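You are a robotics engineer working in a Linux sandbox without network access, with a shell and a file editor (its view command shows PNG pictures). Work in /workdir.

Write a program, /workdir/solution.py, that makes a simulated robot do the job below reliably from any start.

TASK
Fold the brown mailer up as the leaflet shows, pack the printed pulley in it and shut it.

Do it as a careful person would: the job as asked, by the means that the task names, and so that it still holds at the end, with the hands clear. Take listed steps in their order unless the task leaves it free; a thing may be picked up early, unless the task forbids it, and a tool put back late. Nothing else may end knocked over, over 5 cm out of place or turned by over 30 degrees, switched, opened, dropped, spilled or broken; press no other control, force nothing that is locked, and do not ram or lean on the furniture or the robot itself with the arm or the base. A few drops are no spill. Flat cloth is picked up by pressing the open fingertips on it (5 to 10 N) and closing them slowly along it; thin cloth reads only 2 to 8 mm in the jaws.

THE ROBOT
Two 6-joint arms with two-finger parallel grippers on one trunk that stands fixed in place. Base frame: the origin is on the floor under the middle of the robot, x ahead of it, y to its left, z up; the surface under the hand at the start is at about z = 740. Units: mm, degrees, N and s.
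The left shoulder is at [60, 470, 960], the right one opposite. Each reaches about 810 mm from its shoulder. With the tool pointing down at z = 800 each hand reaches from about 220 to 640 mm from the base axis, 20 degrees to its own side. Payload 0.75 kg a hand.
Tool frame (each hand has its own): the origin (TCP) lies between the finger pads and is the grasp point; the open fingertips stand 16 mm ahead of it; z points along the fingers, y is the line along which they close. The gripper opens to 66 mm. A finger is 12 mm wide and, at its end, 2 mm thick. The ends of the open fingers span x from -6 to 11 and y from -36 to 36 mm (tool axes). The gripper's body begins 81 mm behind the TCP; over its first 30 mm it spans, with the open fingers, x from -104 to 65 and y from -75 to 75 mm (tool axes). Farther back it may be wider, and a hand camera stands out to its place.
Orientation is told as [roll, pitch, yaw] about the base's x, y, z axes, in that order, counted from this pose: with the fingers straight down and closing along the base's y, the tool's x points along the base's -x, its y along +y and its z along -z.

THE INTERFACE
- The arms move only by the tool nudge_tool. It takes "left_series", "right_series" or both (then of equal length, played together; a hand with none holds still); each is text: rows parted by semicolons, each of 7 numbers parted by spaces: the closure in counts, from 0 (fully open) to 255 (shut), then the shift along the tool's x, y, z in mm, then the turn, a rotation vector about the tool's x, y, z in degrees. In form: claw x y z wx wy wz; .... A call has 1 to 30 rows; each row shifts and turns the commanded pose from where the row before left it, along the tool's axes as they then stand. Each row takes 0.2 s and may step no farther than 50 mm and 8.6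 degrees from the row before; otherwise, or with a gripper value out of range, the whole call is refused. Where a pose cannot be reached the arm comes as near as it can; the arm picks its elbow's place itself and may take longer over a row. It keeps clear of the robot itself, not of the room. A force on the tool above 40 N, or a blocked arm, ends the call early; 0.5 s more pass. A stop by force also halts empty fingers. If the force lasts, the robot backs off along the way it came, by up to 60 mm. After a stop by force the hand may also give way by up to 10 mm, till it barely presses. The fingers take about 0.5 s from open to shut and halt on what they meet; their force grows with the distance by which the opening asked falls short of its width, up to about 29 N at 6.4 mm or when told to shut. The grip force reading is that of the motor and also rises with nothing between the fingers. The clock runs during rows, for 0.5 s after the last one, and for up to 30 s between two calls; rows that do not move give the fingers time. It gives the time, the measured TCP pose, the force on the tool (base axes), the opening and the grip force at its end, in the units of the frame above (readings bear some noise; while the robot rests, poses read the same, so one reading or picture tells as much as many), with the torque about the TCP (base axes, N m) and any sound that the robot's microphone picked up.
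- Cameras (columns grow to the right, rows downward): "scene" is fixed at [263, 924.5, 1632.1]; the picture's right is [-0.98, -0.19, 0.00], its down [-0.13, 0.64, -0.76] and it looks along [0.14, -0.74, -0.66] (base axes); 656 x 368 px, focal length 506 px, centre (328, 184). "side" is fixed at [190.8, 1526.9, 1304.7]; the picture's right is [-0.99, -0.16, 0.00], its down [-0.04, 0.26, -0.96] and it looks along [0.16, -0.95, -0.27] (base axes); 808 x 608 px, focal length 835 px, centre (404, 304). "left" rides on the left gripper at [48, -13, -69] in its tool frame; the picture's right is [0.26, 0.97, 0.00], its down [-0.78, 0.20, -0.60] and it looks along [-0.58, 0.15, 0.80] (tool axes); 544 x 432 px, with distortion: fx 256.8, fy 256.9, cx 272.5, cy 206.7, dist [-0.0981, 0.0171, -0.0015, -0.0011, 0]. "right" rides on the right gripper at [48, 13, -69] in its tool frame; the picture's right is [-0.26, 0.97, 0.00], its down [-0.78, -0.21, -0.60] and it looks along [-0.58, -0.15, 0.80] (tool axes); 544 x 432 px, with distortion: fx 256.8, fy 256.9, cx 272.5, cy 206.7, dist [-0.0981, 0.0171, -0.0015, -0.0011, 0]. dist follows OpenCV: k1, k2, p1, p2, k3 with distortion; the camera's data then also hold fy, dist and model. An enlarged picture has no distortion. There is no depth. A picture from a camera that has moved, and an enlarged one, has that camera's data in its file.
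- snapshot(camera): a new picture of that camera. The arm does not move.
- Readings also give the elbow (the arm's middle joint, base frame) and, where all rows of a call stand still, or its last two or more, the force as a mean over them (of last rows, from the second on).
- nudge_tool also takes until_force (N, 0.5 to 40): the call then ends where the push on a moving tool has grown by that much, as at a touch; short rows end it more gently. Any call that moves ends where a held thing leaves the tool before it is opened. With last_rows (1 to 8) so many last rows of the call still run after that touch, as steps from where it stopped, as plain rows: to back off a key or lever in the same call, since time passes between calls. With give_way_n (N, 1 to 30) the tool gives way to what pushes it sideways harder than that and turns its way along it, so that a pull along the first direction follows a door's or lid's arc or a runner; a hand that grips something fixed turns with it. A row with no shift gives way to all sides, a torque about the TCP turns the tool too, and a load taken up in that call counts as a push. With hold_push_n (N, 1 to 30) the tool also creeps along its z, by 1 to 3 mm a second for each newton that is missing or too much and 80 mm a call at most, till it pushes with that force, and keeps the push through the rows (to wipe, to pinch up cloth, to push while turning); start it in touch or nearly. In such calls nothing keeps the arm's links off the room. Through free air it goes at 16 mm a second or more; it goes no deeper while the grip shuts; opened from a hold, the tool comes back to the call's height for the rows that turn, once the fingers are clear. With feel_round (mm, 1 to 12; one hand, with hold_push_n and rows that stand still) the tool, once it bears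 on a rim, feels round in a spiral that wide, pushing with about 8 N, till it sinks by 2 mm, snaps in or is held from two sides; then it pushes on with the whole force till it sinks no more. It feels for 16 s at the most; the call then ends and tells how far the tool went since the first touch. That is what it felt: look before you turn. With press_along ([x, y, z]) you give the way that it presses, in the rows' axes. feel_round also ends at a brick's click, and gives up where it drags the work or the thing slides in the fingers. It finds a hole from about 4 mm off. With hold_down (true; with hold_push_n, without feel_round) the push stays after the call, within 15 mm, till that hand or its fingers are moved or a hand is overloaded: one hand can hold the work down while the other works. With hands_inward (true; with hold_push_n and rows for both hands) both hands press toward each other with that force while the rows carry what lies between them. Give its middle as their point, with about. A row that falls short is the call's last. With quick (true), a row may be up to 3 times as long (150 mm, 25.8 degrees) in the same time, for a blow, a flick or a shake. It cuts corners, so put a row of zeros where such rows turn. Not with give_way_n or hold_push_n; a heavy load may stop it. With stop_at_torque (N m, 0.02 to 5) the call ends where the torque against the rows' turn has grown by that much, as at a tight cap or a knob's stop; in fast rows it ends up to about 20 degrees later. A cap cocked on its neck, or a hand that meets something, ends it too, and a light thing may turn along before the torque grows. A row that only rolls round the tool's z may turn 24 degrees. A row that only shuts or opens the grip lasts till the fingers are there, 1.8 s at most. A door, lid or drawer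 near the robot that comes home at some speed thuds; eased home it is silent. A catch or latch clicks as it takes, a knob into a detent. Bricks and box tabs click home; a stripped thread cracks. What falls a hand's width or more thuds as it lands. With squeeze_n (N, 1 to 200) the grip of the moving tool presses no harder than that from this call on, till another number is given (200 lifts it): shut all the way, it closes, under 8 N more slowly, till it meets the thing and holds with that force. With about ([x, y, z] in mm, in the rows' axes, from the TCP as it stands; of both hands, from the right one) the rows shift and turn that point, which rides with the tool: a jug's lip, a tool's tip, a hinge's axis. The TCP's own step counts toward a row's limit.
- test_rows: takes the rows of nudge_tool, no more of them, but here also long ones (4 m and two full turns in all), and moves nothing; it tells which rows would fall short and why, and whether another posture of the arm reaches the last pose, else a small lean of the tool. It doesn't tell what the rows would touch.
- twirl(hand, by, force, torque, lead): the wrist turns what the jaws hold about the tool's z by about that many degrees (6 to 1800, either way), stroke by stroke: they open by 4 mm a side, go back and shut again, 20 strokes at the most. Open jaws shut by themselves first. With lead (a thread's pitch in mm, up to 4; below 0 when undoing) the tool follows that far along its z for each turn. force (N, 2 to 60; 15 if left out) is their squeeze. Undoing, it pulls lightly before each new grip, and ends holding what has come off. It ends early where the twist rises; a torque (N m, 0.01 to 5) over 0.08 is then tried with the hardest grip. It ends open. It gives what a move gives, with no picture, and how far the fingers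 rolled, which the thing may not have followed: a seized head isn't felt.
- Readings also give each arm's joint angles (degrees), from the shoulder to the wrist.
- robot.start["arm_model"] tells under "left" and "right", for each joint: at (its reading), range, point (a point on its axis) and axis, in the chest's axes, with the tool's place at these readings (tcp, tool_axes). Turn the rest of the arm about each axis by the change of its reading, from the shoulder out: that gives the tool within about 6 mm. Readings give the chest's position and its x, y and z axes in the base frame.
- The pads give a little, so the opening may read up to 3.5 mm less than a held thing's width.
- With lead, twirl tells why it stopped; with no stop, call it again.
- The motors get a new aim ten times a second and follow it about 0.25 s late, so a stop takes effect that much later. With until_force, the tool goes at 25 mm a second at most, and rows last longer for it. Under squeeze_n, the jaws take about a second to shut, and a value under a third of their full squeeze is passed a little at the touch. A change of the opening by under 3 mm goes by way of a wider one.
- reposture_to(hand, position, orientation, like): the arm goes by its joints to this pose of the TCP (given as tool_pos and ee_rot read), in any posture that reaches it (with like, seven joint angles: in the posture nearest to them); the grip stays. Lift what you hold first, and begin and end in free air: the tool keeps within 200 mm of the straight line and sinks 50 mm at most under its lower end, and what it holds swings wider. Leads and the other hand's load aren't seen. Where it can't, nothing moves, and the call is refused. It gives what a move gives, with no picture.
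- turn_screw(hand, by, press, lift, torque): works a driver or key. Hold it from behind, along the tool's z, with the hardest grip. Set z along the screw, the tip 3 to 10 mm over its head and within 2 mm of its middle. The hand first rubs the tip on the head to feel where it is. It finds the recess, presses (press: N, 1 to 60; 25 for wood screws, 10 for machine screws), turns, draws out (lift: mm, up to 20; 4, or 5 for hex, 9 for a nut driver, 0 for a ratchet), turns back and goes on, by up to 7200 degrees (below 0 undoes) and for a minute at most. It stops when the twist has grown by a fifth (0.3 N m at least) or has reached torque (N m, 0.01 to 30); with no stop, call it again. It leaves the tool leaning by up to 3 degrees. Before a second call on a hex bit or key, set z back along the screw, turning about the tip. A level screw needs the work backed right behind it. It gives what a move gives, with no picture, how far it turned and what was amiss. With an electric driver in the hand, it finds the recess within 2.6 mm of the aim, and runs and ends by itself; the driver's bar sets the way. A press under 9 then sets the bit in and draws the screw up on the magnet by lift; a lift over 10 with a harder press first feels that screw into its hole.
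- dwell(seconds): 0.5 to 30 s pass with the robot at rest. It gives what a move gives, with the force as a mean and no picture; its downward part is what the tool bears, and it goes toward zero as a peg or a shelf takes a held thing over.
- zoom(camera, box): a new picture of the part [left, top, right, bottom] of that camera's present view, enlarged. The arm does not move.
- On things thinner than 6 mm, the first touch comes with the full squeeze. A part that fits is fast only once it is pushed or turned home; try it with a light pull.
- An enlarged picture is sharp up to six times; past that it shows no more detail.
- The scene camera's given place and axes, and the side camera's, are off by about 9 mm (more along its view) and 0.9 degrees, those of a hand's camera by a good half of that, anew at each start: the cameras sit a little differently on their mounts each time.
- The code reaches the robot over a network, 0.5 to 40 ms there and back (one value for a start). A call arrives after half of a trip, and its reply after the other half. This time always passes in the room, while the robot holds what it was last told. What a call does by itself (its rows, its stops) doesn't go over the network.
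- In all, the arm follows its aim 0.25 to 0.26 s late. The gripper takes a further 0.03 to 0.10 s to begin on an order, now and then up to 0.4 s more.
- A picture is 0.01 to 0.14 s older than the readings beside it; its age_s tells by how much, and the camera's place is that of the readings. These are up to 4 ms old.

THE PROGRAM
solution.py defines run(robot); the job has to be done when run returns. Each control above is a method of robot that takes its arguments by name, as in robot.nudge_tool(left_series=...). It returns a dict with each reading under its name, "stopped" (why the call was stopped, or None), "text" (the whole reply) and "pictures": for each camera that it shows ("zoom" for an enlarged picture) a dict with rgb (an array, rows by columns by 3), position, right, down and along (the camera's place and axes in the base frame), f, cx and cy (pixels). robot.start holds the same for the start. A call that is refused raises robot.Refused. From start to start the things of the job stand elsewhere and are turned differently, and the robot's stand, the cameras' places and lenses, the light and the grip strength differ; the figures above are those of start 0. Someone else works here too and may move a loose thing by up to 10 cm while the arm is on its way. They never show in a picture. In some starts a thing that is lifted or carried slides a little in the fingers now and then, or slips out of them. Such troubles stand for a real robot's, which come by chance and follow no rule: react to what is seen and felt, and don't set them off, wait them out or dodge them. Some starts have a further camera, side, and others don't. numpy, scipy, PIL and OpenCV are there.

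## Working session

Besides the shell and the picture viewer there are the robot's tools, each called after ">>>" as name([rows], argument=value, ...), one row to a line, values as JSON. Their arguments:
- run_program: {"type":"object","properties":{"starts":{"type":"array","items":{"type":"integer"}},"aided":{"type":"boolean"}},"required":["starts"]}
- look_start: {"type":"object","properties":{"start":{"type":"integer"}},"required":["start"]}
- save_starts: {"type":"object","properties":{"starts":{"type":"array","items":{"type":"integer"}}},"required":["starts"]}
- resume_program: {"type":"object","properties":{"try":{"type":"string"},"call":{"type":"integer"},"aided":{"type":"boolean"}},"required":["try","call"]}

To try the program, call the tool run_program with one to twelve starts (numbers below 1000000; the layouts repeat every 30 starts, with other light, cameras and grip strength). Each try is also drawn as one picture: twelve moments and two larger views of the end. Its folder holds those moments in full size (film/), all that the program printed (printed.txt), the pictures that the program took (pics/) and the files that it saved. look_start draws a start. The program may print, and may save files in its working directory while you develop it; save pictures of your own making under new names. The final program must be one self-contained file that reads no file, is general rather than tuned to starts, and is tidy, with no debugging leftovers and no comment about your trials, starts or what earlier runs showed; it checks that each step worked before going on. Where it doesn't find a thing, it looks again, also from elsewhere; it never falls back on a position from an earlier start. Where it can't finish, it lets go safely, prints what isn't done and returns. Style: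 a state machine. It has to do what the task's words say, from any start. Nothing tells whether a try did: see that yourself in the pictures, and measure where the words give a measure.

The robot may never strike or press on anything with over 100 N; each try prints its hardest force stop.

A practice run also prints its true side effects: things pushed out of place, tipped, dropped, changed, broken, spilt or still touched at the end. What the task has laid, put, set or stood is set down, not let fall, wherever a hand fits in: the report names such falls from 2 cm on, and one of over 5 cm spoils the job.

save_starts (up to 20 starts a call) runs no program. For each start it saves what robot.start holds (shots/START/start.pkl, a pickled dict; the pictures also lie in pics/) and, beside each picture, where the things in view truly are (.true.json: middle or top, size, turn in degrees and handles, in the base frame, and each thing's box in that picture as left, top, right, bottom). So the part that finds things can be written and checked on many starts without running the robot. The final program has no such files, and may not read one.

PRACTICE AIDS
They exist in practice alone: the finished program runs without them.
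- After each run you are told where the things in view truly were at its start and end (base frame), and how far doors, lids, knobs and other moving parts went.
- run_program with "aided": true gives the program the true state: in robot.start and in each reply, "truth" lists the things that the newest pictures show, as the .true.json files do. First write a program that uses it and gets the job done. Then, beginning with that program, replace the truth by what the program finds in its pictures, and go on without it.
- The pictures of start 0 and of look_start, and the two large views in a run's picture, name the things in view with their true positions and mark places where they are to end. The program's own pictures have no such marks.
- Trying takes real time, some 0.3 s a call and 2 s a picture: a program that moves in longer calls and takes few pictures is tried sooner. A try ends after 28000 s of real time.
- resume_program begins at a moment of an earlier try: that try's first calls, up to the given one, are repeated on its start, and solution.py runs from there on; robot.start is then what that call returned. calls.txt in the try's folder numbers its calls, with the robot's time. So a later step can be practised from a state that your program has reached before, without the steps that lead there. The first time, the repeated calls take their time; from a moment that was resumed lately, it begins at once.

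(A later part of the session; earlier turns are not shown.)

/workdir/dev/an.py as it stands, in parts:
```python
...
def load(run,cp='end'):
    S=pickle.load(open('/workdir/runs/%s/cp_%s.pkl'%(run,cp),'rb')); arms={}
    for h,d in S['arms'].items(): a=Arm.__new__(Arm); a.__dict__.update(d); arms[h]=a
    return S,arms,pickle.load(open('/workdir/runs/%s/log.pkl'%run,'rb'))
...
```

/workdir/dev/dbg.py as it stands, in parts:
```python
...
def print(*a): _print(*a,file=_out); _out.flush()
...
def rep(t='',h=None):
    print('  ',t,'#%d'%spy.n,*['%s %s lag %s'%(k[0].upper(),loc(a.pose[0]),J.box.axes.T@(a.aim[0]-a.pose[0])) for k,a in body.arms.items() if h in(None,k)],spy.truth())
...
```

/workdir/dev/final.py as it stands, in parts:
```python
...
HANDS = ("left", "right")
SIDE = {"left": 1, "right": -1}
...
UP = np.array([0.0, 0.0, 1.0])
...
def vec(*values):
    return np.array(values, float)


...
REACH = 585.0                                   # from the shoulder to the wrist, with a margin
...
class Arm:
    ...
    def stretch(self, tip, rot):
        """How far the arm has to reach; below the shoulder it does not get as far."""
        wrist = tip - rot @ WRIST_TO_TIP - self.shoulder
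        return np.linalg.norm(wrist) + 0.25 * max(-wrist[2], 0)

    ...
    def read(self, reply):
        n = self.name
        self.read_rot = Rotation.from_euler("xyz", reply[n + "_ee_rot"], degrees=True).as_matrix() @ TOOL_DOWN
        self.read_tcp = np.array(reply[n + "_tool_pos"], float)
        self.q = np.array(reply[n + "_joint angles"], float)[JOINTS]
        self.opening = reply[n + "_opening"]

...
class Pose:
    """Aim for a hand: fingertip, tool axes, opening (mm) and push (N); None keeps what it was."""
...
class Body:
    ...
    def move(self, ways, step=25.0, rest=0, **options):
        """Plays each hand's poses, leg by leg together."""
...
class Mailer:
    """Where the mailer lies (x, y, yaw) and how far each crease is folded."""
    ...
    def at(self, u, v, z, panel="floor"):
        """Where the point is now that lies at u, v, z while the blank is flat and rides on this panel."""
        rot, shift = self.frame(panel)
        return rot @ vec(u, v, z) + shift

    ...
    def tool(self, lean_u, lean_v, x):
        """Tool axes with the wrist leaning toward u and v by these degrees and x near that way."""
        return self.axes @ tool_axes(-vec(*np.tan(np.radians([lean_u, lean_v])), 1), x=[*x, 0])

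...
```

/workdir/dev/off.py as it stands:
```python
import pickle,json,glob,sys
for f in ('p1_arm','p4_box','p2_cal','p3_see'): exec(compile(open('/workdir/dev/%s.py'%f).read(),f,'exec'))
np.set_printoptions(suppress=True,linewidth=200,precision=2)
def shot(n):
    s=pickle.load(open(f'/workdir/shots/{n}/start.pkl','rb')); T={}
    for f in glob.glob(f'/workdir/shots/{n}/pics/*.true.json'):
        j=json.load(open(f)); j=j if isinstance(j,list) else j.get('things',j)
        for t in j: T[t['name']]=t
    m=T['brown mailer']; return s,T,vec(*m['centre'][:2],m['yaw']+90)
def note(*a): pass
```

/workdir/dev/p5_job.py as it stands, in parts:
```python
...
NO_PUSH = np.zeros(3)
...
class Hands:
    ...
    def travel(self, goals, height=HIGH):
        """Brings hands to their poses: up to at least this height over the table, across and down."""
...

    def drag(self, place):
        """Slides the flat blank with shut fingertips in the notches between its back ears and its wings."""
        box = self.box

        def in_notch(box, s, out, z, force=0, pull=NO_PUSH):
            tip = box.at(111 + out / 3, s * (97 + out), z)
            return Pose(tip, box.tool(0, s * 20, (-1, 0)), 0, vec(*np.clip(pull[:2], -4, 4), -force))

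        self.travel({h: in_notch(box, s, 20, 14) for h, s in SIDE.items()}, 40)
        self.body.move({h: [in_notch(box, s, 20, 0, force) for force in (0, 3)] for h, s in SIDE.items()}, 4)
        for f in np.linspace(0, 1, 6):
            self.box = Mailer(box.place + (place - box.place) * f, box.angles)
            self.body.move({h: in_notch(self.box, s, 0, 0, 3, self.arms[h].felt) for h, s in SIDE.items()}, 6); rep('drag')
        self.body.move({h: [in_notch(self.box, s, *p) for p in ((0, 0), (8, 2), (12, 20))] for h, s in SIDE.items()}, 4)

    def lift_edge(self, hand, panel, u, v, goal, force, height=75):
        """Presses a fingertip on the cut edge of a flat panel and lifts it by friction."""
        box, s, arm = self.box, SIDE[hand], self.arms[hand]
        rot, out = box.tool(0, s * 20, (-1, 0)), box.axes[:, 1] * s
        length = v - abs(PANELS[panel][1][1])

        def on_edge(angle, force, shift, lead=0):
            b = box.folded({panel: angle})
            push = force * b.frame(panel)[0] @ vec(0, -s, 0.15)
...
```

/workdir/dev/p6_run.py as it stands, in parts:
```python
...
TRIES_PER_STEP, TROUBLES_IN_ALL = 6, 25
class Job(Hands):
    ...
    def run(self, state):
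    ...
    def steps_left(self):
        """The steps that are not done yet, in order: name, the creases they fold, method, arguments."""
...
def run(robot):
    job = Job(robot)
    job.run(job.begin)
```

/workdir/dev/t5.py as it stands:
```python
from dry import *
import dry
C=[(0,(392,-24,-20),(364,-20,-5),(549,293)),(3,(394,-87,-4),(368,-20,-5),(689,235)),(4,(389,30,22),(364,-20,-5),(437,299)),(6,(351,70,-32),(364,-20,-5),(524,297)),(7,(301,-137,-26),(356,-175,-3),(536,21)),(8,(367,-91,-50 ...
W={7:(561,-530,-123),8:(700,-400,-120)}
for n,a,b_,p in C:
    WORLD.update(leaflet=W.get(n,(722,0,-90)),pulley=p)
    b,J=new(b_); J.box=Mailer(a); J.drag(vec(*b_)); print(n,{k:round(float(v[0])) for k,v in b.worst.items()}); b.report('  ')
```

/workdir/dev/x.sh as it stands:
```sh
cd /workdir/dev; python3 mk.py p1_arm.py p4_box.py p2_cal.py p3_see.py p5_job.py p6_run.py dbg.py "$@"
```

```bash
cd /workdir/dev; python3 - <<'EOF'
s=open('p5_job.py').read()
a=s.index('    def drag(self, place):'); b=s.index('    def lift_edge(')
new='''    def drag(self, place):
        """Slides the flat blank by the notches behind its back ears; a hand too far off presses on it instead."""
        box, spots = self.box, {}

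        def on(hand, spot, force=0, pull=NO_PUSH):
            rot = Mailer(self.box.place / 3).tool(0, SIDE[hand] * 22, (-1, 0))
            return Pose(self.box.at(*spot), rot, 0, vec(*np.clip(pull[:2], -4, 4), -force))

        for hand, s in SIDE.items():
            mouth, notch, floor = vec(118, s * 117, 0), vec(111, s * 97, 0), vec(0, s * 68, 3)
            pose = on(hand, notch)
            spots[hand] = (mouth, notch) if self.arms[hand].stretch(pose.tip, pose.rot) < REACH + 55 else (floor, floor)
        self.travel({h: on(h, spots[h][0] + 14 * UP) for h in HANDS}, 40)
        self.body.move({h: [on(h, spots[h][0], force) for force in (0, 3)] for h in HANDS}, 4)
        for f in np.linspace(0, 1, 6):
            self.box = Mailer(box.place + (place - box.place) * f, box.angles)
            self.body.move({h: on(h, spots[h][1], 3, self.arms[h].felt) for h in HANDS}, 6); rep('drag')
        self.body.move({h: [on(h, spots[h][1]), on(h, spots[h][0] + 22 * UP)] for h in HANDS}, 4)

'''
open('p5_job.py','w').write(s[:a]+new+s[b:])
EOF
python3 t5.py
cat > e2.py <<'EOF'
def exp():
    ch=J.choose
    def choose():
        l=J.steps_left()
        if l and l[0][0].startswith('raise'): print('READY'); return None
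        return ch()
    J.choose=choose
    J.run(J.begin)
TRIES_PER_STEP=5; TROUBLES_IN_ALL=4
EOF
sh x.sh e2.py
```

```text
0 {'leanl': -8, 'leanr': 0, 'speed': -10, 'miss': 0, 'q5': 36, 'limit': 6, 'hands': 125, 'table': 53, 'stand': 163, 'leaflet': 26, 'pulley': 52}
3 {'leanr': 0, 'leanl': -6, 'speed': -5, 'miss': 0, 'q5': 42, 'limit': 6, 'hands': 127, 'table': 54, 'stand': 165, 'leaflet': 45, 'pulley': 78}
4 {'leanl': 0, 'leanr': -10, 'speed': -10, 'miss': 0, 'q5': 35, 'limit': 6, 'hands': 126, 'table': 50, 'stand': 163, 'leaflet': 29, 'pulley': 18}
   | leanr -10 [102]
6 {'leanl': 0, 'leanr': 0, 'speed': -11, 'miss': 0, 'q5': 28, 'limit': 13, 'hands': 116, 'table': 62, 'stand': 138, 'leaflet': 35, 'pulley': 52}
7 {'leanl': -18, 'leanr': 0, 'speed': -8, 'miss': 0, 'q5': 24, 'limit': 6, 'hands': 140, 'table': 32, 'stand': 106, 'leaflet': 35, 'pulley': 14}
   | leanl -18 [105]
8 {'leanr': 0, 'leanl': -2, 'speed': -10, 'miss': 0, 'q5': 19, 'limit': 6, 'hands': 118, 'table': 62, 'stand': 98, 'leaflet': 131, 'pulley': 57}
11 {'leanl': 0, 'leanr': 0, 'speed': -6, 'miss': 0, 'q5': 22, 'limit': 16, 'hands': 120, 'table': 62, 'stand': 95, 'leaflet': 69, 'pulley': 65}
12 {'leanl': 0, 'leanr': 0, 'speed': -11, 'miss': 0, 'q5': 36, 'limit': 9, 'hands': 127, 'table': 62, 'stand': 163, 'leaflet': 66, 'pulley': 5}
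15 {'leanr': 0, 'leanl': 0, 'speed': -7, 'miss': 0, 'q5': 23, 'limit': 18, 'hands': 125, 'table': 62, 'stand': 95, 'leaflet': 80, 'pulley': 52}
16 {'leanl': 0, 'leanr': 0, 'speed': -12, 'miss': 0, 'q5': 37, 'limit': 9, 'hands': 127, 'table': 62, 'stand': 163, 'leaflet': 61, 'pulley': 51}
99 {'leanl': 0, 'leanr': -1, 'speed': -10, 'miss': 0, 'q5': 29, 'limit': 6, 'hands': 115, 'table': 62, 'stand': 115, 'leaflet': 69, 'pulley': 16}
99 {'leanr': 0, 'leanl': -8, 'speed': -5, 'miss': 0, 'q5': 32, 'limit': 6, 'hands': 117, 'table': 54, 'stand': 129, 'leaflet': 88, 'pulley': 127}
99 {'leanl': 0, 'leanr': -5, 'speed': -13, 'miss': 0, 'q5': 17, 'limit': 6, 'hands': 118, 'table': 59, 'stand': 75, 'leaflet': 96, 'pulley': 68}
```

>>> run_program(starts=[1020,98,127,124,126,135], aided=true)

```text
start 1020: the program crashed; ended at 61 s after 43 calls; force stops 0; side effects: none; picture: runs/068_start1020/film.png
truly, at the start (base frame, mm): brown mailer middle [392.0, -29.0, 741.0], turned -110.0 degrees; printed pulley middle [548.0, 286.0, 756.0], turned 83.0 degrees; brown mailer inside top [396.0, -30.0, 743.0], turned -110.0 degrees; brown mailer right outer wall middle [352.0, -137.0, 741.0], turned to -0.0 degrees (shut 90.0, open 0.0); brown mailer right back ear middle [428.0, -158.0, 741.0], turned to 0.0 degrees (shut 90.0, open 0.0); brown mailer right wall top middle [342.0, -165.0, 741.0], turned to 0.0 degrees (shut 90.0, open 0.0); brown mailer back wall middle [468.0, -57.0, 741.0], turned to -0.0 degrees (shut 90.0, open 0.0); brown mailer right inner wall middle [331.0, -192.0, 741.0], turned to 0.0 degrees (shut 90.0, open 0.0); brown mailer right front ear middle [280.0, -103.0, 741.0], turned to -0.0 degrees (shut 90.0, open 0.0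); brown mailer right lid wing middle [509.0, -175.0, 741.0], turned to 0.0 degrees (shut 90.0, open 0.0); brown mailer front wall middle [317.0, -1.0, 741.0], turned to 0.0 degrees (shut 90.0, open 0.0); brown mailer lid middle [541.0, -84.0, 741.0], turned to -0.0 degrees (shut 90.0, open 0.0); brown mailer left back ear middle [504.0, 45.0, 741.0], turned to 0.0 degrees (shut 90.0, open 0.0); brown mailer left outer wall middle [432.0, 79.0, 741.0], turned to -0.0 degrees (shut 90.0, open 0.0); brown mailer tuck flap middle [612.0, -110.0, 741.0], turned to -0.0 degrees (shut 90.0, open 0.0); brown mailer left lid wing middle [576.0, 6.0, 741.0], turned to 0.0 degrees (shut 90.0, open 0.0)
truly, at the end (base frame, mm): brown mailer middle [362.0, -23.0, 742.0], turned -95.0 degrees; printed pulley middle [548.0, 286.0, 756.0], turned 83.0 degrees; brown mailer inside top [366.0, -24.0, 743.0], turned -95.0 degrees; brown mailer left inner wall middle [378.0, 150.0, 742.0], turned to -0.0 degrees (shut 90.0, open 0.0); brown mailer left wall top middle [375.0, 121.0, 742.0], turned to -0.0 degrees (shut 90.0, open 0.0); brown mailer right inner wall middle [347.0, -197.0, 742.0], turned to -0.0 degrees (shut 90.0, open 0.0); brown mailer right wall top middle [350.0, -168.0, 742.0], turned to -0.0 degrees (shut 90.0, open 0.0); brown mailer left front ear middle [293.0, 92.0, 742.0], turned to 0.0 degrees (shut 90.0, open 0.0); brown mailer right front ear middle [274.0, -125.0, 742.0], turned to 0.0 degrees (shut 90.0, open 0.0); brown mailer left outer wall middle [372.0, 91.0, 742.0], turned to 0.0 degrees (shut 90.0, open 0.0); brown mailer right outer wall middle [352.0, -138.0, 742.0], turned to 0.0 degrees (shut 90.0, open 0.0); brown mailer left back ear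 middle [451.0, 78.0, 742.0], turned to 0.0 degrees (shut 90.0, open 0.0); brown mailer right back ear middle [432.0, -138.0, 742.0], turned to 0.0 degrees (shut 90.0, open 0.0); brown mailer front wall middle [282.0, -16.0, 741.0], turned to 0.0 degrees (shut 90.0, open 0.0); brown mailer back wall middle [443.0, -30.0, 742.0], turned to -0.0 degrees (shut 90.0, open 0.0); brown mailer left lid wing middle [531.0, 58.0, 742.0], turned to 0.0 degrees (shut 90.0, open 0.0)
truly, parts that move: brown mailer right outer wall turns from 90 (shut) to 0 (open) degrees: -0 at the start, -0 to -0 on the way, 0 at the end; brown mailer right back ear turns from 90 (shut) to 0 (open) degrees: 0 at the start, 0 to 0 on the way, 0 at the end; brown mailer right wall top turns from 90 (shut) to 0 (open) degrees: 0 at the start, 0 to 0 on the way, -0 at the end; brown mailer back wall turns from 90 (shut) to 0 (open) degrees: -0 at the start, -0 to -0 on the way, -0 at the end; brown mailer right inner wall turns from 90 (shut) to 0 (open) degrees: 0 at the start, 0 to 0 on the way, -0 at the end; brown mailer right front ear turns from 90 (shut) to 0 (open) degrees: -0 at the start, -0 to -0 on the way, 0 at the end; brown mailer right lid wing turns from 90 (shut) to 0 (open) degrees: 0 at the start, 0 to 0 on the way, 0 at the end; brown mailer front wall turns from 90 (shut) to 0 (open) degrees: 0 at the start, 0 to 0 on the way, 0 at the end
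Traceback (most recent call last):
  File "solution.py", line 1729, in run
    finally: pic(250); dump('log',spy.log); dump('views',(KEPT,LOOKS)); cp("end")
                                                                        ~~^^^^^^^
  File "solution.py", line 1680, in cp
    pickle.dump(dict(n=spy.n,cams=spy.cams,arms={h:a.__dict__ for h,a in body.arms.items()},place=J.box.place,angles=J.box.angles,off=OFF,
    ~~~~~~~~~~~^^^^^^^^^^^^^^^^^^^^^^^^^^^^^^^^^^^^^^^^^^^^^^^^^^^^^^^^^^^^^^^^^^^^^^^^^^^^^^^^^^^^^^^^^^^^^^^^^^^^^^^^^^^^^^^^^^^^^^^^^^^
AttributeError: Can't get local object 'exp.<locals>.choose'

start 98: the program crashed; ended at 69 s after 47 calls; force stops 1, the hardest at 44 N; side effects: none; picture: runs/068_start98/film.png
truly, at the start (base frame, mm): brown mailer middle [370.0, -92.0, 741.0], turned -140.0 degrees; printed pulley middle [593.0, 118.0, 756.0], turned -162.0 degrees; brown mailer inside top [373.0, -95.0, 743.0], turned -140.0 degrees; brown mailer right outer wall middle [281.0, -165.0, 741.0], turned to -0.0 degrees (shut 90.0, open 0.0); brown mailer right wall top middle [258.0, -184.0, 741.0], turned to 0.0 degrees (shut 90.0, open 0.0); brown mailer right back ear middle [337.0, -222.0, 741.0], turned to 0.0 degrees (shut 90.0, open 0.0); brown mailer right inner wall middle [236.0, -203.0, 741.0], turned to 0.0 degrees (shut 90.0, open 0.0); brown mailer right front ear middle [236.0, -100.0, 741.0], turned to -0.0 degrees (shut 90.0, open 0.0); brown mailer back wall middle [421.0, -154.0, 741.0], turned to -0.0 degrees (shut 90.0, open 0.0); brown mailer right lid wing middle [398.0, -277.0, 741.0], turned to 0.0 degrees (shut 90.0, open 0.0); brown mailer front wall middle [319.0, -30.0, 741.0], turned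 to 0.0 degrees (shut 90.0, open 0.0); brown mailer lid middle [472.0, -215.0, 741.0], turned to -0.0 degrees (shut 90.0, open 0.0); brown mailer left back ear middle [504.0, -84.0, 741.0], turned to 0.0 degrees (shut 90.0, open 0.0); brown mailer left outer wall middle [459.0, -19.0, 741.0], turned to -0.0 degrees (shut 90.0, open 0.0); brown mailer left front ear middle [403.0, 38.0, 741.0], turned to -0.0 degrees (shut 90.0, open 0.0); brown mailer tuck flap middle [520.0, -273.0, 741.0], turned to -0.0 degrees (shut 90.0, open 0.0)
truly, at the end (base frame, mm): brown mailer middle [371.0, -88.0, 741.0], turned -140.0 degrees; printed pulley middle [593.0, 118.0, 756.0], turned -162.0 degrees; brown mailer inside top [374.0, -91.0, 743.0], turned -140.0 degrees; brown mailer right wall top middle [260.0, -180.0, 742.0], turned to -0.0 degrees (shut 90.0, open 0.0); brown mailer right outer wall middle [283.0, -161.0, 742.0], turned to 0.1 degrees (shut 90.0, open 0.0); brown mailer right inner wall middle [237.0, -199.0, 742.0], turned to -0.0 degrees (shut 90.0, open 0.0); brown mailer right back ear middle [338.0, -218.0, 742.0], turned to -0.0 degrees (shut 90.0, open 0.0); brown mailer right front ear middle [237.0, -96.0, 742.0], turned to -0.0 degrees (shut 90.0, open 0.0); brown mailer left front ear middle [404.0, 43.0, 742.0], turned to 0.0 degrees (shut 90.0, open 0.0); brown mailer right lid wing middle [400.0, -272.0, 742.0], turned to -0.0 degrees (shut 90.0, open 0.0); brown mailer back wall middle [423.0, -150.0, 742.0], turned to 0.0 degrees (shut 90.0, open 0.0); brown mailer front wall middle [320.0, -26.0, 742.0], turned to 0.1 degrees (shut 90.0, open 0.0); brown mailer lid middle [473.0, -210.0, 742.0], turned to -0.0 degrees (shut 90.0, open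 0.0); brown mailer left outer wall middle [460.0, -14.0, 742.0], turned to 0.0 degrees (shut 90.0, open 0.0); brown mailer left wall top middle [483.0, 5.0, 742.0], turned to -0.0 degrees (shut 90.0, open 0.0); brown mailer left inner wall middle [505.0, 24.0, 742.0], turned to -0.0 degrees (shut 90.0, open 0.0)
truly, parts that move: brown mailer right outer wall turns from 90 (shut) to 0 (open) degrees: -0 at the start, -0 to 0.1 on the way, 0.1 at the end; brown mailer right wall top turns from 90 (shut) to 0 (open) degrees: 0 at the start, 0 to 0 on the way, -0 at the end; brown mailer right back ear turns from 90 (shut) to 0 (open) degrees: 0 at the start, 0 to 0 on the way, -0 at the end; brown mailer right inner wall turns from 90 (shut) to 0 (open) degrees: 0 at the start, 0 to 0 on the way, -0 at the end; brown mailer right front ear turns from 90 (shut) to 0 (open) degrees: -0 at the start, -0 to -0 on the way, -0 at the end; brown mailer back wall turns from 90 (shut) to 0 (open) degrees: -0 at the start, -0 to -0 on the way, 0 at the end; brown mailer right lid wing turns from 90 (shut) to 0 (open) degrees: 0 at the start, 0 to 0 on the way, -0 at the end; brown mailer front wall turns from 90 (shut) to 0 (open) degrees: 0 at the start, 0 to 0.1 on the way, 0.1 at the end
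Traceback (most recent call last):
  File "solution.py", line 1729, in run
    finally: pic(250); dump('log',spy.log); dump('views',(KEPT,LOOKS)); cp("end")
                                                                        ~~^^^^^^^
  File "solution.py", line 1680, in cp
    pickle.dump(dict(n=spy.n,cams=spy.cams,arms={h:a.__dict__ for h,a in body.arms.items()},place=J.box.place,angles=J.box.angles,off=OFF,
    ~~~~~~~~~~~^^^^^^^^^^^^^^^^^^^^^^^^^^^^^^^^^^^^^^^^^^^^^^^^^^^^^^^^^^^^^^^^^^^^^^^^^^^^^^^^^^^^^^^^^^^^^^^^^^^^^^^^^^^^^^^^^^^^^^^^^^^
AttributeError: Can't get local object 'exp.<locals>.choose'

start 127: the program crashed; ended at 67 s after 46 calls; force stops 1, the hardest at 40 N; side effects: none; picture: runs/068_start127/film.png
truly, at the start (base frame, mm): brown mailer middle [300.0, -136.0, 741.0], turned -117.0 degrees; printed pulley middle [533.0, 20.0, 756.0], turned 121.0 degrees; brown mailer inside top [304.0, -137.0, 743.0], turned -117.0 degrees; brown mailer right lid wing middle [400.0, -294.0, 741.0], turned to 0.0 degrees (shut 90.0, open 0.0); brown mailer right back ear middle [322.0, -268.0, 741.0], turned to 0.0 degrees (shut 90.0, open 0.0); mailer leaflet middle [561.0, -530.0, 873.0], turned -123.0 degrees; brown mailer lid middle [443.0, -207.0, 741.0], turned to -0.0 degrees (shut 90.0, open 0.0); brown mailer right wall top middle [235.0, -265.0, 741.0], turned to 0.0 degrees (shut 90.0, open 0.0); brown mailer right inner wall middle [222.0, -291.0, 741.0], turned to 0.0 degrees (shut 90.0, open 0.0); brown mailer right outer wall middle [249.0, -238.0, 741.0], turned to -0.0 degrees (shut 90.0, open 0.0); brown mailer tuck flap middle [510.0, -241.0, 741.0], turned to -0.0 degrees (shut 90.0, open 0.0);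 brown mailer back wall middle [372.0, -172.0, 741.0], turned to -0.0 degrees (shut 90.0, open 0.0); brown mailer right front ear middle [181.0, -197.0, 741.0], turned to -0.0 degrees (shut 90.0, open 0.0); brown mailer left lid wing middle [487.0, -122.0, 741.0], turned to 0.0 degrees (shut 90.0, open 0.0); brown mailer left back ear middle [420.0, -74.0, 741.0], turned to 0.0 degrees (shut 90.0, open 0.0); brown mailer front wall middle [229.0, -100.0, 741.0], turned to 0.0 degrees (shut 90.0, open 0.0)
truly, at the end (base frame, mm): brown mailer middle [300.0, -136.0, 741.0], turned -117.0 degrees; printed pulley middle [533.0, 20.0, 756.0], turned 121.0 degrees; brown mailer inside top [304.0, -137.0, 743.0], turned -117.0 degrees; brown mailer left wall top middle [366.0, -6.0, 741.0], turned to 0.0 degrees (shut 90.0, open 0.0); brown mailer left outer wall middle [352.0, -33.0, 741.0], turned to -0.0 degrees (shut 90.0, open 0.0); brown mailer left front ear middle [278.0, -3.0, 741.0], turned to -0.0 degrees (shut 90.0, open 0.0); brown mailer left inner wall middle [379.0, 20.0, 741.0], turned to 0.0 degrees (shut 90.0, open 0.0); brown mailer right back ear middle [322.0, -268.0, 741.0], turned to 0.0 degrees (shut 90.0, open 0.0); brown mailer right inner wall middle [222.0, -291.0, 741.0], turned to 0.0 degrees (shut 90.0, open 0.0); brown mailer right wall top middle [235.0, -265.0, 741.0], turned to 0.0 degrees (shut 90.0, open 0.0); brown mailer right outer wall middle [249.0, -238.0, 741.0], turned to -0.0 degrees (shut 90.0, open 0.0); brown mailer right lid wing middle [400.0, -294.0, 741.0], turned to 0.0 degrees (shut 90.0, open 0.0); brown mailer left back ear middle [420.0, -74.0, 741.0], turned to 0.0 degrees (shut 90.0, open 0.0); brown mailer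 front wall middle [229.0, -100.0, 741.0], turned to 0.0 degrees (shut 90.0, open 0.0); brown mailer right front ear middle [181.0, -197.0, 741.0], turned to -0.0 degrees (shut 90.0, open 0.0); brown mailer back wall middle [372.0, -172.0, 741.0], turned to -0.0 degrees (shut 90.0, open 0.0)
truly, parts that move: brown mailer right lid wing turns from 90 (shut) to 0 (open) degrees: 0 at the start, 0 to 0 on the way, 0 at the end; brown mailer right back ear turns from 90 (shut) to 0 (open) degrees: 0 at the start, 0 to 0 on the way, 0 at the end; brown mailer lid turns from 90 (shut) to 0 (open) degrees: -0 at the start, -0 to -0 on the way, -0 at the end; brown mailer right wall top turns from 90 (shut) to 0 (open) degrees: 0 at the start, 0 to 0 on the way, 0 at the end; brown mailer right inner wall turns from 90 (shut) to 0 (open) degrees: 0 at the start, 0 to 0 on the way, 0 at the end; brown mailer right outer wall turns from 90 (shut) to 0 (open) degrees: -0 at the start, -0 to -0 on the way, -0 at the end; brown mailer tuck flap turns from 90 (shut) to 0 (open) degrees: -0 at the start, -0 to -0 on the way, -0 at the end; brown mailer back wall turns from 90 (shut) to 0 (open) degrees: -0 at the start, -0 to -0 on the way, -0 at the end
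Traceback (most recent call last):
  File "solution.py", line 1729, in run
    finally: pic(250); dump('log',spy.log); dump('views',(KEPT,LOOKS)); cp("end")
                                                                        ~~^^^^^^^
  File "solution.py", line 1680, in cp
    pickle.dump(dict(n=spy.n,cams=spy.cams,arms={h:a.__dict__ for h,a in body.arms.items()},place=J.box.place,angles=J.box.angles,off=OFF,
    ~~~~~~~~~~~^^^^^^^^^^^^^^^^^^^^^^^^^^^^^^^^^^^^^^^^^^^^^^^^^^^^^^^^^^^^^^^^^^^^^^^^^^^^^^^^^^^^^^^^^^^^^^^^^^^^^^^^^^^^^^^^^^^^^^^^^^^
AttributeError: Can't get local object 'exp.<locals>.choose'

start 124: the program crashed; ended at 65 s after 43 calls; force stops 0; side effects: none; picture: runs/068_start124/film.png
truly, at the start (base frame, mm): brown mailer middle [387.0, 30.0, 741.0], turned -68.0 degrees; printed pulley middle [435.0, 297.0, 756.0], turned 10.0 degrees; brown mailer inside top [391.0, 32.0, 743.0], turned -68.0 degrees; brown mailer front wall middle [313.0, 1.0, 741.0], turned to 0.0 degrees (shut 90.0, open 0.0); brown mailer right front ear middle [354.0, -100.0, 741.0], turned to -0.0 degrees (shut 90.0, open 0.0); brown mailer right outer wall middle [430.0, -76.0, 741.0], turned to -0.0 degrees (shut 90.0, open 0.0); brown mailer right wall top middle [441.0, -104.0, 741.0], turned to 0.0 degrees (shut 90.0, open 0.0); brown mailer left inner wall middle [323.0, 192.0, 741.0], turned to 0.0 degrees (shut 90.0, open 0.0); brown mailer left wall top middle [334.0, 165.0, 741.0], turned to 0.0 degrees (shut 90.0, open 0.0); brown mailer left outer wall middle [345.0, 137.0, 741.0], turned to -0.0 degrees (shut 90.0, open 0.0); brown mailer left back ear middle [421.0, 161.0, 741.0], turned to 0.0 degrees (shut 90.0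, open 0.0); brown mailer right inner wall middle [452.0, -131.0, 741.0], turned to 0.0 degrees (shut 90.0, open 0.0); brown mailer back wall middle [462.0, 60.0, 741.0], turned to -0.0 degrees (shut 90.0, open 0.0); brown mailer left front ear middle [274.0, 102.0, 741.0], turned to -0.0 degrees (shut 90.0, open 0.0); brown mailer right back ear middle [501.0, -41.0, 741.0], turned to 0.0 degrees (shut 90.0, open 0.0); order tray middle [435.0, 297.0, 745.0], turned 10.0 degrees
truly, at the end (base frame, mm): brown mailer middle [360.0, -18.0, 742.0], turned -95.0 degrees; printed pulley middle [435.0, 297.0, 756.0], turned 10.0 degrees; brown mailer inside top [364.0, -18.0, 743.0], turned -95.0 degrees; brown mailer right inner wall middle [346.0, -191.0, 742.0], turned to -0.0 degrees (shut 90.0, open 0.0); brown mailer right wall top middle [349.0, -162.0, 742.0], turned to -0.0 degrees (shut 90.0, open 0.0); brown mailer right front ear middle [273.0, -119.0, 742.0], turned to 0.0 degrees (shut 90.0, open 0.0); brown mailer left inner wall middle [375.0, 156.0, 742.0], turned to -0.0 degrees (shut 90.0, open 0.0); brown mailer left wall top middle [372.0, 127.0, 742.0], turned to -0.0 degrees (shut 90.0, open 0.0); brown mailer left front ear middle [290.0, 97.0, 742.0], turned to 0.0 degrees (shut 90.0, open 0.0); brown mailer right outer wall middle [351.0, -132.0, 742.0], turned to 0.0 degrees (shut 90.0, open 0.0); brown mailer left outer wall middle [370.0, 97.0, 742.0], turned to 0.0 degrees (shut 90.0, open 0.0); brown mailer right back ear middle [430.0, -132.0, 742.0], turned to 0.0 degrees (shut 90.0, open 0.0); brown mailer left back ear middle [448.0, 84.0, 742.0], turned to 0.0 degrees (shut 90.0, open 0.0); brown mailer front wall middle [281.0,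 -11.0, 742.0], turned to 0.0 degrees (shut 90.0, open 0.0); order tray middle [435.0, 297.0, 745.0], turned 10.0 degrees; brown mailer back wall middle [441.0, -24.0, 741.0], turned to -0.0 degrees (shut 90.0, open 0.0)
truly, parts that move: brown mailer front wall turns from 90 (shut) to 0 (open) degrees: 0 at the start, 0 to 0 on the way, 0 at the end; brown mailer right front ear turns from 90 (shut) to 0 (open) degrees: -0 at the start, -0 to -0 on the way, 0 at the end; brown mailer right outer wall turns from 90 (shut) to 0 (open) degrees: -0 at the start, -0 to -0 on the way, 0 at the end; brown mailer right wall top turns from 90 (shut) to 0 (open) degrees: 0 at the start, 0 to 0 on the way, -0 at the end; brown mailer left inner wall turns from 90 (shut) to 0 (open) degrees: 0 at the start, 0 to 0 on the way, -0 at the end; brown mailer left wall top turns from 90 (shut) to 0 (open) degrees: 0 at the start, 0 to 0 on the way, -0 at the end; brown mailer left outer wall turns from 90 (shut) to 0 (open) degrees: -0 at the start, -0 to -0 on the way, 0 at the end; brown mailer left back ear turns from 90 (shut) to 0 (open) degrees: 0 at the start, 0 to 0 on the way, 0 at the end
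Traceback (most recent call last):
  File "solution.py", line 1729, in run
    finally: pic(250); dump('log',spy.log); dump('views',(KEPT,LOOKS)); cp("end")
                                                                        ~~^^^^^^^
  File "solution.py", line 1680, in cp
    pickle.dump(dict(n=spy.n,cams=spy.cams,arms={h:a.__dict__ for h,a in body.arms.items()},place=J.box.place,angles=J.box.angles,off=OFF,
    ~~~~~~~~~~~^^^^^^^^^^^^^^^^^^^^^^^^^^^^^^^^^^^^^^^^^^^^^^^^^^^^^^^^^^^^^^^^^^^^^^^^^^^^^^^^^^^^^^^^^^^^^^^^^^^^^^^^^^^^^^^^^^^^^^^^^^^
AttributeError: Can't get local object 'exp.<locals>.choose'

start 126: the program crashed; ended at 64 s after 44 calls; force stops 0; side effects: none; picture: runs/068_start126/film.png
truly, at the start (base frame, mm): brown mailer middle [353.0, 70.0, 741.0], turned -122.0 degrees; printed pulley middle [520.0, 292.0, 756.0], turned -10.0 degrees; brown mailer inside top [356.0, 68.0, 743.0], turned -122.0 degrees; brown mailer right back ear middle [363.0, -64.0, 741.0], turned to 0.0 degrees (shut 90.0, open 0.0); brown mailer right outer wall middle [292.0, -28.0, 741.0], turned to -0.0 degrees (shut 90.0, open 0.0); brown mailer right wall top middle [276.0, -53.0, 741.0], turned to 0.0 degrees (shut 90.0, open 0.0); brown mailer right inner wall middle [261.0, -78.0, 741.0], turned to 0.0 degrees (shut 90.0, open 0.0); brown mailer right lid wing middle [438.0, -97.0, 741.0], turned to 0.0 degrees (shut 90.0, open 0.0); order tray middle [520.0, 292.0, 745.0], turned -10.0 degrees; brown mailer back wall middle [422.0, 27.0, 741.0], turned to -0.0 degrees (shut 90.0, open 0.0); brown mailer left inner wall middle [445.0, 218.0, 741.0], turned to 0.0 degrees (shut 90.0, open 0.0); brown mailer right front ear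 middle [229.0, 20.0, 741.0], turned to -0.0 degrees (shut 90.0, open 0.0); brown mailer lid middle [488.0, -15.0, 741.0], turned to -0.0 degrees (shut 90.0, open 0.0); brown mailer left wall top middle [430.0, 193.0, 741.0], turned to 0.0 degrees (shut 90.0, open 0.0); brown mailer front wall middle [285.0, 112.0, 741.0], turned to 0.0 degrees (shut 90.0, open 0.0); brown mailer left outer wall middle [414.0, 167.0, 741.0], turned to -0.0 degrees (shut 90.0, open 0.0)
truly, at the end (base frame, mm): brown mailer middle [365.0, -17.0, 742.0], turned -95.0 degrees; printed pulley middle [520.0, 292.0, 756.0], turned -10.0 degrees; brown mailer inside top [369.0, -17.0, 743.0], turned -95.0 degrees; brown mailer right inner wall middle [351.0, -190.0, 742.0], turned to -0.0 degrees (shut 90.0, open 0.0); brown mailer right wall top middle [353.0, -161.0, 742.0], turned to -0.0 degrees (shut 90.0, open 0.0); brown mailer left inner wall middle [380.0, 157.0, 742.0], turned to -0.0 degrees (shut 90.0, open 0.0); brown mailer left wall top middle [377.0, 128.0, 742.0], turned to -0.0 degrees (shut 90.0, open 0.0); brown mailer left front ear middle [295.0, 98.0, 742.0], turned to 0.0 degrees (shut 90.0, open 0.0); brown mailer right front ear middle [277.0, -118.0, 742.0], turned to 0.0 degrees (shut 90.0, open 0.0); brown mailer right outer wall middle [356.0, -131.0, 742.0], turned to 0.0 degrees (shut 90.0, open 0.0); brown mailer left outer wall middle [375.0, 98.0, 742.0], turned to 0.0 degrees (shut 90.0, open 0.0); brown mailer right back ear middle [435.0, -131.0, 742.0], turned to 0.0 degrees (shut 90.0, open 0.0); brown mailer left back ear middle [453.0, 85.0, 742.0], turned to 0.0 degrees (shut 90.0, open 0.0); brown mailer front wall middle [285.0, -10.0, 742.0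], turned to 0.0 degrees (shut 90.0, open 0.0); brown mailer back wall middle [446.0, -23.0, 742.0], turned to -0.0 degrees (shut 90.0, open 0.0); brown mailer right lid wing middle [517.0, -126.0, 742.0], turned to 0.0 degrees (shut 90.0, open 0.0)
truly, parts that move: brown mailer right back ear turns from 90 (shut) to 0 (open) degrees: 0 at the start, 0 to 0 on the way, 0 at the end; brown mailer right outer wall turns from 90 (shut) to 0 (open) degrees: -0 at the start, -0 to -0 on the way, 0 at the end; brown mailer right wall top turns from 90 (shut) to 0 (open) degrees: 0 at the start, 0 to 0 on the way, -0 at the end; brown mailer right inner wall turns from 90 (shut) to 0 (open) degrees: 0 at the start, 0 to 0 on the way, -0 at the end; brown mailer right lid wing turns from 90 (shut) to 0 (open) degrees: 0 at the start, 0 to 0 on the way, 0 at the end; brown mailer back wall turns from 90 (shut) to 0 (open) degrees: -0 at the start, -0 to -0 on the way, -0 at the end; brown mailer left inner wall turns from 90 (shut) to 0 (open) degrees: 0 at the start, 0 to 0 on the way, -0 at the end; brown mailer right front ear turns from 90 (shut) to 0 (open) degrees: -0 at the start, -0 to -0 on the way, 0 at the end
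Traceback (most recent call last):
  File "solution.py", line 1729, in run
    finally: pic(250); dump('log',spy.log); dump('views',(KEPT,LOOKS)); cp("end")
                                                                        ~~^^^^^^^
  File "solution.py", line 1680, in cp
    pickle.dump(dict(n=spy.n,cams=spy.cams,arms={h:a.__dict__ for h,a in body.arms.items()},place=J.box.place,angles=J.box.angles,off=OFF,
    ~~~~~~~~~~~^^^^^^^^^^^^^^^^^^^^^^^^^^^^^^^^^^^^^^^^^^^^^^^^^^^^^^^^^^^^^^^^^^^^^^^^^^^^^^^^^^^^^^^^^^^^^^^^^^^^^^^^^^^^^^^^^^^^^^^^^^^
AttributeError: Can't get local object 'exp.<locals>.choose'

start 135: the program crashed; ended at 68 s after 46 calls; force stops 1, the hardest at 44 N; side effects: none; picture: runs/068_start135/film.png
truly, at the start (base frame, mm): brown mailer middle [260.0, 38.0, 741.0], turned -75.0 degrees; printed pulley middle [498.0, 308.0, 756.0], turned -69.0 degrees; brown mailer inside top [264.0, 39.0, 743.0], turned -75.0 degrees; brown mailer right outer wall middle [289.0, -73.0, 741.0], turned to -0.0 degrees (shut 90.0, open 0.0); brown mailer back wall middle [338.0, 59.0, 741.0], turned to -0.0 degrees (shut 90.0, open 0.0); order tray middle [498.0, 308.0, 745.0], turned -69.0 degrees; brown mailer right back ear middle [364.0, -47.0, 741.0], turned to 0.0 degrees (shut 90.0, open 0.0); brown mailer right wall top middle [296.0, -102.0, 741.0], turned to 0.0 degrees (shut 90.0, open 0.0); brown mailer front wall middle [182.0, 18.0, 741.0], turned to 0.0 degrees (shut 90.0, open 0.0); brown mailer right front ear middle [211.0, -87.0, 741.0], turned to -0.0 degrees (shut 90.0, open 0.0); brown mailer right inner wall middle [304.0, -130.0, 741.0], turned to 0.0 degrees (shut 90.0, open 0.0); brown mailer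 lid middle [414.0, 79.0, 741.0], turned to -0.0 degrees (shut 90.0, open 0.0); brown mailer right lid wing middle [439.0, -14.0, 741.0], turned to 0.0 degrees (shut 90.0, open 0.0); brown mailer left outer wall middle [231.0, 149.0, 741.0], turned to -0.0 degrees (shut 90.0, open 0.0); brown mailer left back ear middle [309.0, 163.0, 741.0], turned to 0.0 degrees (shut 90.0, open 0.0); brown mailer left front ear middle [156.0, 123.0, 741.0], turned to -0.0 degrees (shut 90.0, open 0.0)
truly, at the end (base frame, mm): brown mailer middle [260.0, 38.0, 741.0], turned -75.0 degrees; printed pulley middle [498.0, 308.0, 756.0], turned -69.0 degrees; brown mailer inside top [264.0, 39.0, 743.0], turned -75.0 degrees; brown mailer left back ear middle [309.0, 163.0, 741.0], turned to 0.0 degrees (shut 90.0, open 0.0); brown mailer right inner wall middle [304.0, -130.0, 741.0], turned to 0.0 degrees (shut 90.0, open 0.0); brown mailer right wall top middle [296.0, -102.0, 741.0], turned to 0.0 degrees (shut 90.0, open 0.0); brown mailer left lid wing middle [391.0, 172.0, 741.0], turned to 0.0 degrees (shut 90.0, open 0.0); brown mailer left outer wall middle [231.0, 149.0, 741.0], turned to -0.0 degrees (shut 90.0, open 0.0); brown mailer back wall middle [338.0, 59.0, 741.0], turned to -0.0 degrees (shut 90.0, open 0.0); brown mailer left wall top middle [223.0, 178.0, 741.0], turned to 0.0 degrees (shut 90.0, open 0.0); brown mailer right outer wall middle [289.0, -73.0, 741.0], turned to -0.0 degrees (shut 90.0, open 0.0); brown mailer left inner wall middle [216.0, 207.0, 741.0], turned to 0.0 degrees (shut 90.0, open 0.0); brown mailer lid middle [414.0, 79.0, 741.0], turned to -0.0 degrees (shut 90.0, open 0.0); brown mailer right front ear middle [211.0, -87.0, 741.0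], turned to -0.0 degrees (shut 90.0, open 0.0); brown mailer right back ear middle [364.0, -47.0, 741.0], turned to 0.0 degrees (shut 90.0, open 0.0); brown mailer left front ear middle [156.0, 123.0, 741.0], turned to -0.0 degrees (shut 90.0, open 0.0)
truly, parts that move: brown mailer right outer wall turns from 90 (shut) to 0 (open) degrees: -0 at the start, -0 to -0 on the way, -0 at the end; brown mailer back wall turns from 90 (shut) to 0 (open) degrees: -0 at the start, -0 to -0 on the way, -0 at the end; brown mailer right back ear turns from 90 (shut) to 0 (open) degrees: 0 at the start, 0 to 0 on the way, 0 at the end; brown mailer right wall top turns from 90 (shut) to 0 (open) degrees: 0 at the start, 0 to 0 on the way, 0 at the end; brown mailer front wall turns from 90 (shut) to 0 (open) degrees: 0 at the start, 0 to 0 on the way, 0 at the end; brown mailer right front ear turns from 90 (shut) to 0 (open) degrees: -0 at the start, -0 to -0 on the way, -0 at the end; brown mailer right inner wall turns from 90 (shut) to 0 (open) degrees: 0 at the start, 0 to 0 on the way, 0 at the end; brown mailer lid turns from 90 (shut) to 0 (open) degrees: -0 at the start, -0 to -0 on the way, -0 at the end
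Traceback (most recent call last):
  File "solution.py", line 1729, in run
    finally: pic(250); dump('log',spy.log); dump('views',(KEPT,LOOKS)); cp("end")
                                                                        ~~^^^^^^^
  File "solution.py", line 1680, in cp
    pickle.dump(dict(n=spy.n,cams=spy.cams,arms={h:a.__dict__ for h,a in body.arms.items()},place=J.box.place,angles=J.box.angles,off=OFF,
    ~~~~~~~~~~~^^^^^^^^^^^^^^^^^^^^^^^^^^^^^^^^^^^^^^^^^^^^^^^^^^^^^^^^^^^^^^^^^^^^^^^^^^^^^^^^^^^^^^^^^^^^^^^^^^^^^^^^^^^^^^^^^^^^^^^^^^^
AttributeError: Can't get local object 'exp.<locals>.choose'
```

```bash
cd /workdir/runs; for s in 98 127 135 1020; do echo == $s; sed -n '/^work/,$p' 068_start$s/out.txt | grep -v ^match | cut -c1-220 | head -24; done; cat ../dev/lg.py
```

```text
== 98
work [array([364, -35, -9]), array([364, -20, -5])] [592 120 744]
STEP move the mailer within reach
anchored left None
anchored right None
STOP stopped in row 4 (right hand): the force on the tool passed 
Trouble: stopped in row 4 (right hand): the force on the tool passed its limit at 44 N (the readings are from after the stop); the commanded pose is now the measured one
LOOK #45 0.99 (369 -86 -50)  | err [-1.6 2.2 -0.2] 
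FAIL ^^^^^^^^^^^^^^^^^^^^^^^^^^^^^^^^^^^^^^^^^^^^^^^^^^^^^^^^^^^^
        job={k:v for k,v in J.__dict__.items() if k not in('body','arms','box','robot','groups','views','step')}),open('cp_%s.pkl'%(name or spy.n),'wb'))
        ^^^^^^^^^^^^^^^^^^^^^^^^^^^^^^^^^^^^^^^^^^^^^^^^^^^^^^^^^^^^^^^^^^^^^^^^^^^^^^^^^^^^^^^^^^^^^^^^^^^^^^^^^^^^^^^^^^^^^^^^^^^^^^^^^^^^^^^^^^^^^^^^^
AttributeError: Can't get local object 'exp.<locals>.choose'

== 127
work [array([364, -165, -5]), array([364, -25, -5])] [536 21 744]
STEP move the mailer within reach
anchored left None
anchored right None
STOP stopped in row 4 (right hand): the force on the tool passed 
Trouble: stopped in row 4 (right hand): the force on the tool passed its limit at 40 N (the readings are from after the stop); the commanded pose is now the measured one
LOOK #44 0.94 (301 -136 -26)  | err [1.4 -0.3 0.9] 
FAIL ^^^^^^^^^^^^^^^^^^^^^^^^^^^^^^^^^^^^^^^^^^^^^^^^^^^^^^^^^^^^
        job={k:v for k,v in J.__dict__.items() if k not in('body','arms','box','robot','groups','views','step')}),open('cp_%s.pkl'%(name or spy.n),'wb'))
        ^^^^^^^^^^^^^^^^^^^^^^^^^^^^^^^^^^^^^^^^^^^^^^^^^^^^^^^^^^^^^^^^^^^^^^^^^^^^^^^^^^^^^^^^^^^^^^^^^^^^^^^^^^^^^^^^^^^^^^^^^^^^^^^^^^^^^^^^^^^^^^^^^
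AttributeError: Can't get local object 'exp.<locals>.choose'

== 135
work [array([356, -20, -5]), array([364, -20, -5])] [499 311 744]
STEP move the mailer within reach
anchored left None
anchored right None
STOP stopped in row 4 (left hand): the force on the tool passed i
Trouble: stopped in row 4 (left hand): the force on the tool passed its limit at 44 N (the readings are from after the stop); the commanded pose is now the measured one
LOOK #44 0.88 (260 41 15)  | err [0.3 2.8 -0.3] 
FAIL ^^^^^^^^^^^^^^^^^^^^^^^^^^^^^^^^^^^^^^^^^^^^^^^^^^^^^^^^^^^^
        job={k:v for k,v in J.__dict__.items() if k not in('body','arms','box','robot','groups','views','step')}),open('cp_%s.pkl'%(name or spy.n),'wb'))
        ^^^^^^^^^^^^^^^^^^^^^^^^^^^^^^^^^^^^^^^^^^^^^^^^^^^^^^^^^^^^^^^^^^^^^^^^^^^^^^^^^^^^^^^^^^^^^^^^^^^^^^^^^^^^^^^^^^^^^^^^^^^^^^^^^^^^^^^^^^^^^^^^^
AttributeError: Can't get local object 'exp.<locals>.choose'

== 1020
work [array([364, -20, -5]), array([364, -20, -5])] [550 296 744]
STEP move the mailer within reach
   drag #32 L [110 100 -2.0] lag [0.9 -3 2.0] R [117 -105 0.1] lag [-6 8 -0.1] box 392,-29,-20 t0 
   drag #33 L [112 98 -2.3] lag [-1.2 -1.0 2.3] R [110 -96 0.0] lag [0.8 -1.2 -0.0] box 389,-26,-18 t0 
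   drag #34 L [113 98 -2.2] lag [-2.2 -1.0 2.2] R [110 -96 0.2] lag [1.4 -0.9 -0.2] box 383,-25,-16 t0 
   drag #35 L [111 100 -2.2] lag [-0.4 -2.9 2.2] R [109 -97 -0.2] lag [1.6 -0.4 0.2] box 376,-25,-12 t0 
   drag #36 L [111 99 -1.4] lag [0.2 -1.5 1.4] R [112 -96 0.5] lag [-0.7 -1.1 -0.5] box 371,-24,-9 t0 
   drag #37 L [108 96 -1.7] lag [3 1.1 1.7] R [110 -96 -0.3] lag [0.8 -1.3 0.3] box 363,-24,-5 t0 
LOOK #41 0.99 (363 -20 -5)  | err [0.9 2.9 0.4] 
FAIL ^^^^^^^^^^^^^^^^^^^^^^^^^^^^^^^^^^^^^^^^^^^^^^^^^^^^^^^^^^^^
        job={k:v for k,v in J.__dict__.items() if k not in('body','arms','box','robot','groups','views','step')}),open('cp_%s.pkl'%(name or spy.n),'wb'))
        ^^^^^^^^^^^^^^^^^^^^^^^^^^^^^^^^^^^^^^^^^^^^^^^^^^^^^^^^^^^^^^^^^^^^^^^^^^^^^^^^^^^^^^^^^^^^^^^^^^^^^^^^^^^^^^^^^^^^^^^^^^^^^^^^^^^^^^^^^^^^^^^^^
AttributeError: Can't get local object 'exp.<locals>.choose'

# usage: lg.py RUN first last hand : per-call fingertip (box frame) and truth
import sys,pickle,types
exec(open('/workdir/dev/off.py').read())
src=open('/workdir/dev/dbg.py').read()
exec(src[src.index('AB='):src.index('_out=')]); exec(src[src.index('def angles_of'):src.index('class Spy')])
np.set_printoptions(precision=1)
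d='/workdir/runs/'+sys.argv[1]; log=pickle.load(open(d+'/log.pkl','rb')); S=pickle.load(open(d+'/cp_end.pkl','rb'))
arms={}
for h,x in S['arms'].items(): a=Arm.__new__(Arm); a.__dict__.update(x); arms[h]=a
box=Mailer(S['place']); last={}
for n,name,k,r in log:
    if not int(sys.argv[2])<=n<=int(sys.argv[3]): continue
    T={t['name']:t for t in r.get('truth',[])}; A=angles_of(T); m=T.get('brown mailer'); o=''
    if 'left_tool_pos' in r:
        for h in (sys.argv[4:] or HANDS):
            a=arms[h]; a.read(r); o+=' %s %s o%.0f'%(h[0].upper(),box.axes.T@(a.pose[0]-box.at(0,0,0)),a.opening)
    print(n,name[:5],o,(m['centre'][:2],m['yaw']+90,m['tilt']) if m else '',' '.join('%s=%.0f'%(AB[k],v) for k,v in A.items() if abs(v-last.get(k,0))>1 and not last.update({k:v})))
```

```bash
cd /workdir/runs; cat > /tmp/a.py <<'EOF'
import pickle,sys
for s in (98,127,135,1020,124,126):
    log=pickle.load(open('068_start%d/log.pkl'%s,'rb'))
    print('==',s)
    for n,name,k,r in log:
        if 29<=n<=33 and name=='nudge_tool':
            print(n,len(k['left_series'].split(';')),(r['stopped'] or '')[:34],*[(r[h+'_tool_pos'][2],r[h+'_wrist_force'],r[h+'_joint angles'][5]) for h in('left','right')])
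EOF
python3 /tmp/a.py; cd ../dev; for s in 98 127 135; do grep -c . ../runs/068_start$s/calls.txt; done
```

```text
== 98
30 30  (826.2, [-4.8, 5.9, 1.1], 65.1) (821.9, [2.8, 2.5, -2.8], 28.0)
31 4  (772.7, [0.5, -1.0, 1.9], 60.6) (764.2, [-1.4, -0.1, 0.8], 19.0)
32 5  (756.9, [3.8, -3.0, 8.5], 57.0) (754.0, [-8.8, -5.4, 16.4], 18.3)
33 4 stopped in row 4 (right hand): the (757.3, [-1.1, 2.0, 2.9], 57.2) (756.2, [1.8, 1.1, 1.0], 19.2)
== 127
30 28  (774.3, [0.2, -1.4, 0.7], 41.1) (772.3, [1.1, 1.1, 2.2], 27.5)
31 5  (755.0, [0.7, 1.6, 7.0], 35.3) (759.5, [-6.2, -3.7, 10.1], 26.2)
32 4 stopped in row 4 (right hand): the (755.5, [-3.0, 1.3, 1.4], 35.4) (761.9, [2.0, 0.7, -1.1], 26.0)
== 135
30 28  (770.5, [0.5, -0.9, 1.4], 25.6) (770.6, [0.5, -0.3, 1.9], 41.5)
31 5  (756.9, [-7.1, 6.5, 16.6], 24.5) (755.6, [-1.7, -2.1, 1.1], 39.9)
32 4 stopped in row 4 (left hand): the  (759.5, [1.8, -1.2, 0.7], 25.3) (754.5, [0.7, -0.1, -0.6], 39.8)
== 1020
30 28  (776.3, [1.6, -1.1, 0.6], 55.7) (766.1, [0.7, 0.4, 1.6], 38.4)
31 5  (760.3, [3.8, -1.1, 3.5], 52.5) (752.3, [-4.3, -2.1, 3.5], 36.6)
32 4  (760.5, [-7.9, 6.1, 1.8], 54.2) (752.3, [-3.4, -7.4, 5.1], 37.7)
33 2  (760.3, [5.8, -5.4, -1.8], 56.3) (752.4, [-4.4, -5.0, 4.5], 38.3)
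== 124
30 28  (771.0, [0.7, -0.7, 1.9], 38.0) (776.2, [0.8, 1.2, 1.1], 54.2)
31 5  (755.6, [-4.8, 2.9, 6.4], 36.8) (757.0, [0.1, -1.7, 5.0], 51.3)
32 4  (755.5, [-3.7, 3.9, 2.5], 37.5) (757.1, [-6.4, -9.5, 4.1], 52.4)
33 5  (755.6, [-5.5, 4.1, 3.1], 39.7) (757.0, [-1.7, -1.0, -0.2], 59.9)
== 126
30 30  (827.3, [-7.1, 3.1, 0.0], 64.8) (824.9, [2.6, 4.1, -2.3], 35.0)
31 4  (770.3, [1.0, 0.4, 1.9], 60.4) (770.9, [1.5, 0.9, 2.2], 27.5)
32 5  (756.3, [-0.6, -1.1, 1.9], 59.3) (755.2, [-2.1, -4.1, 4.2], 25.8)
33 4  (755.0, [3.6, 1.4, 1.2], 58.0) (755.2, [-2.8, -4.0, 2.3], 28.2)
47
46
46
```

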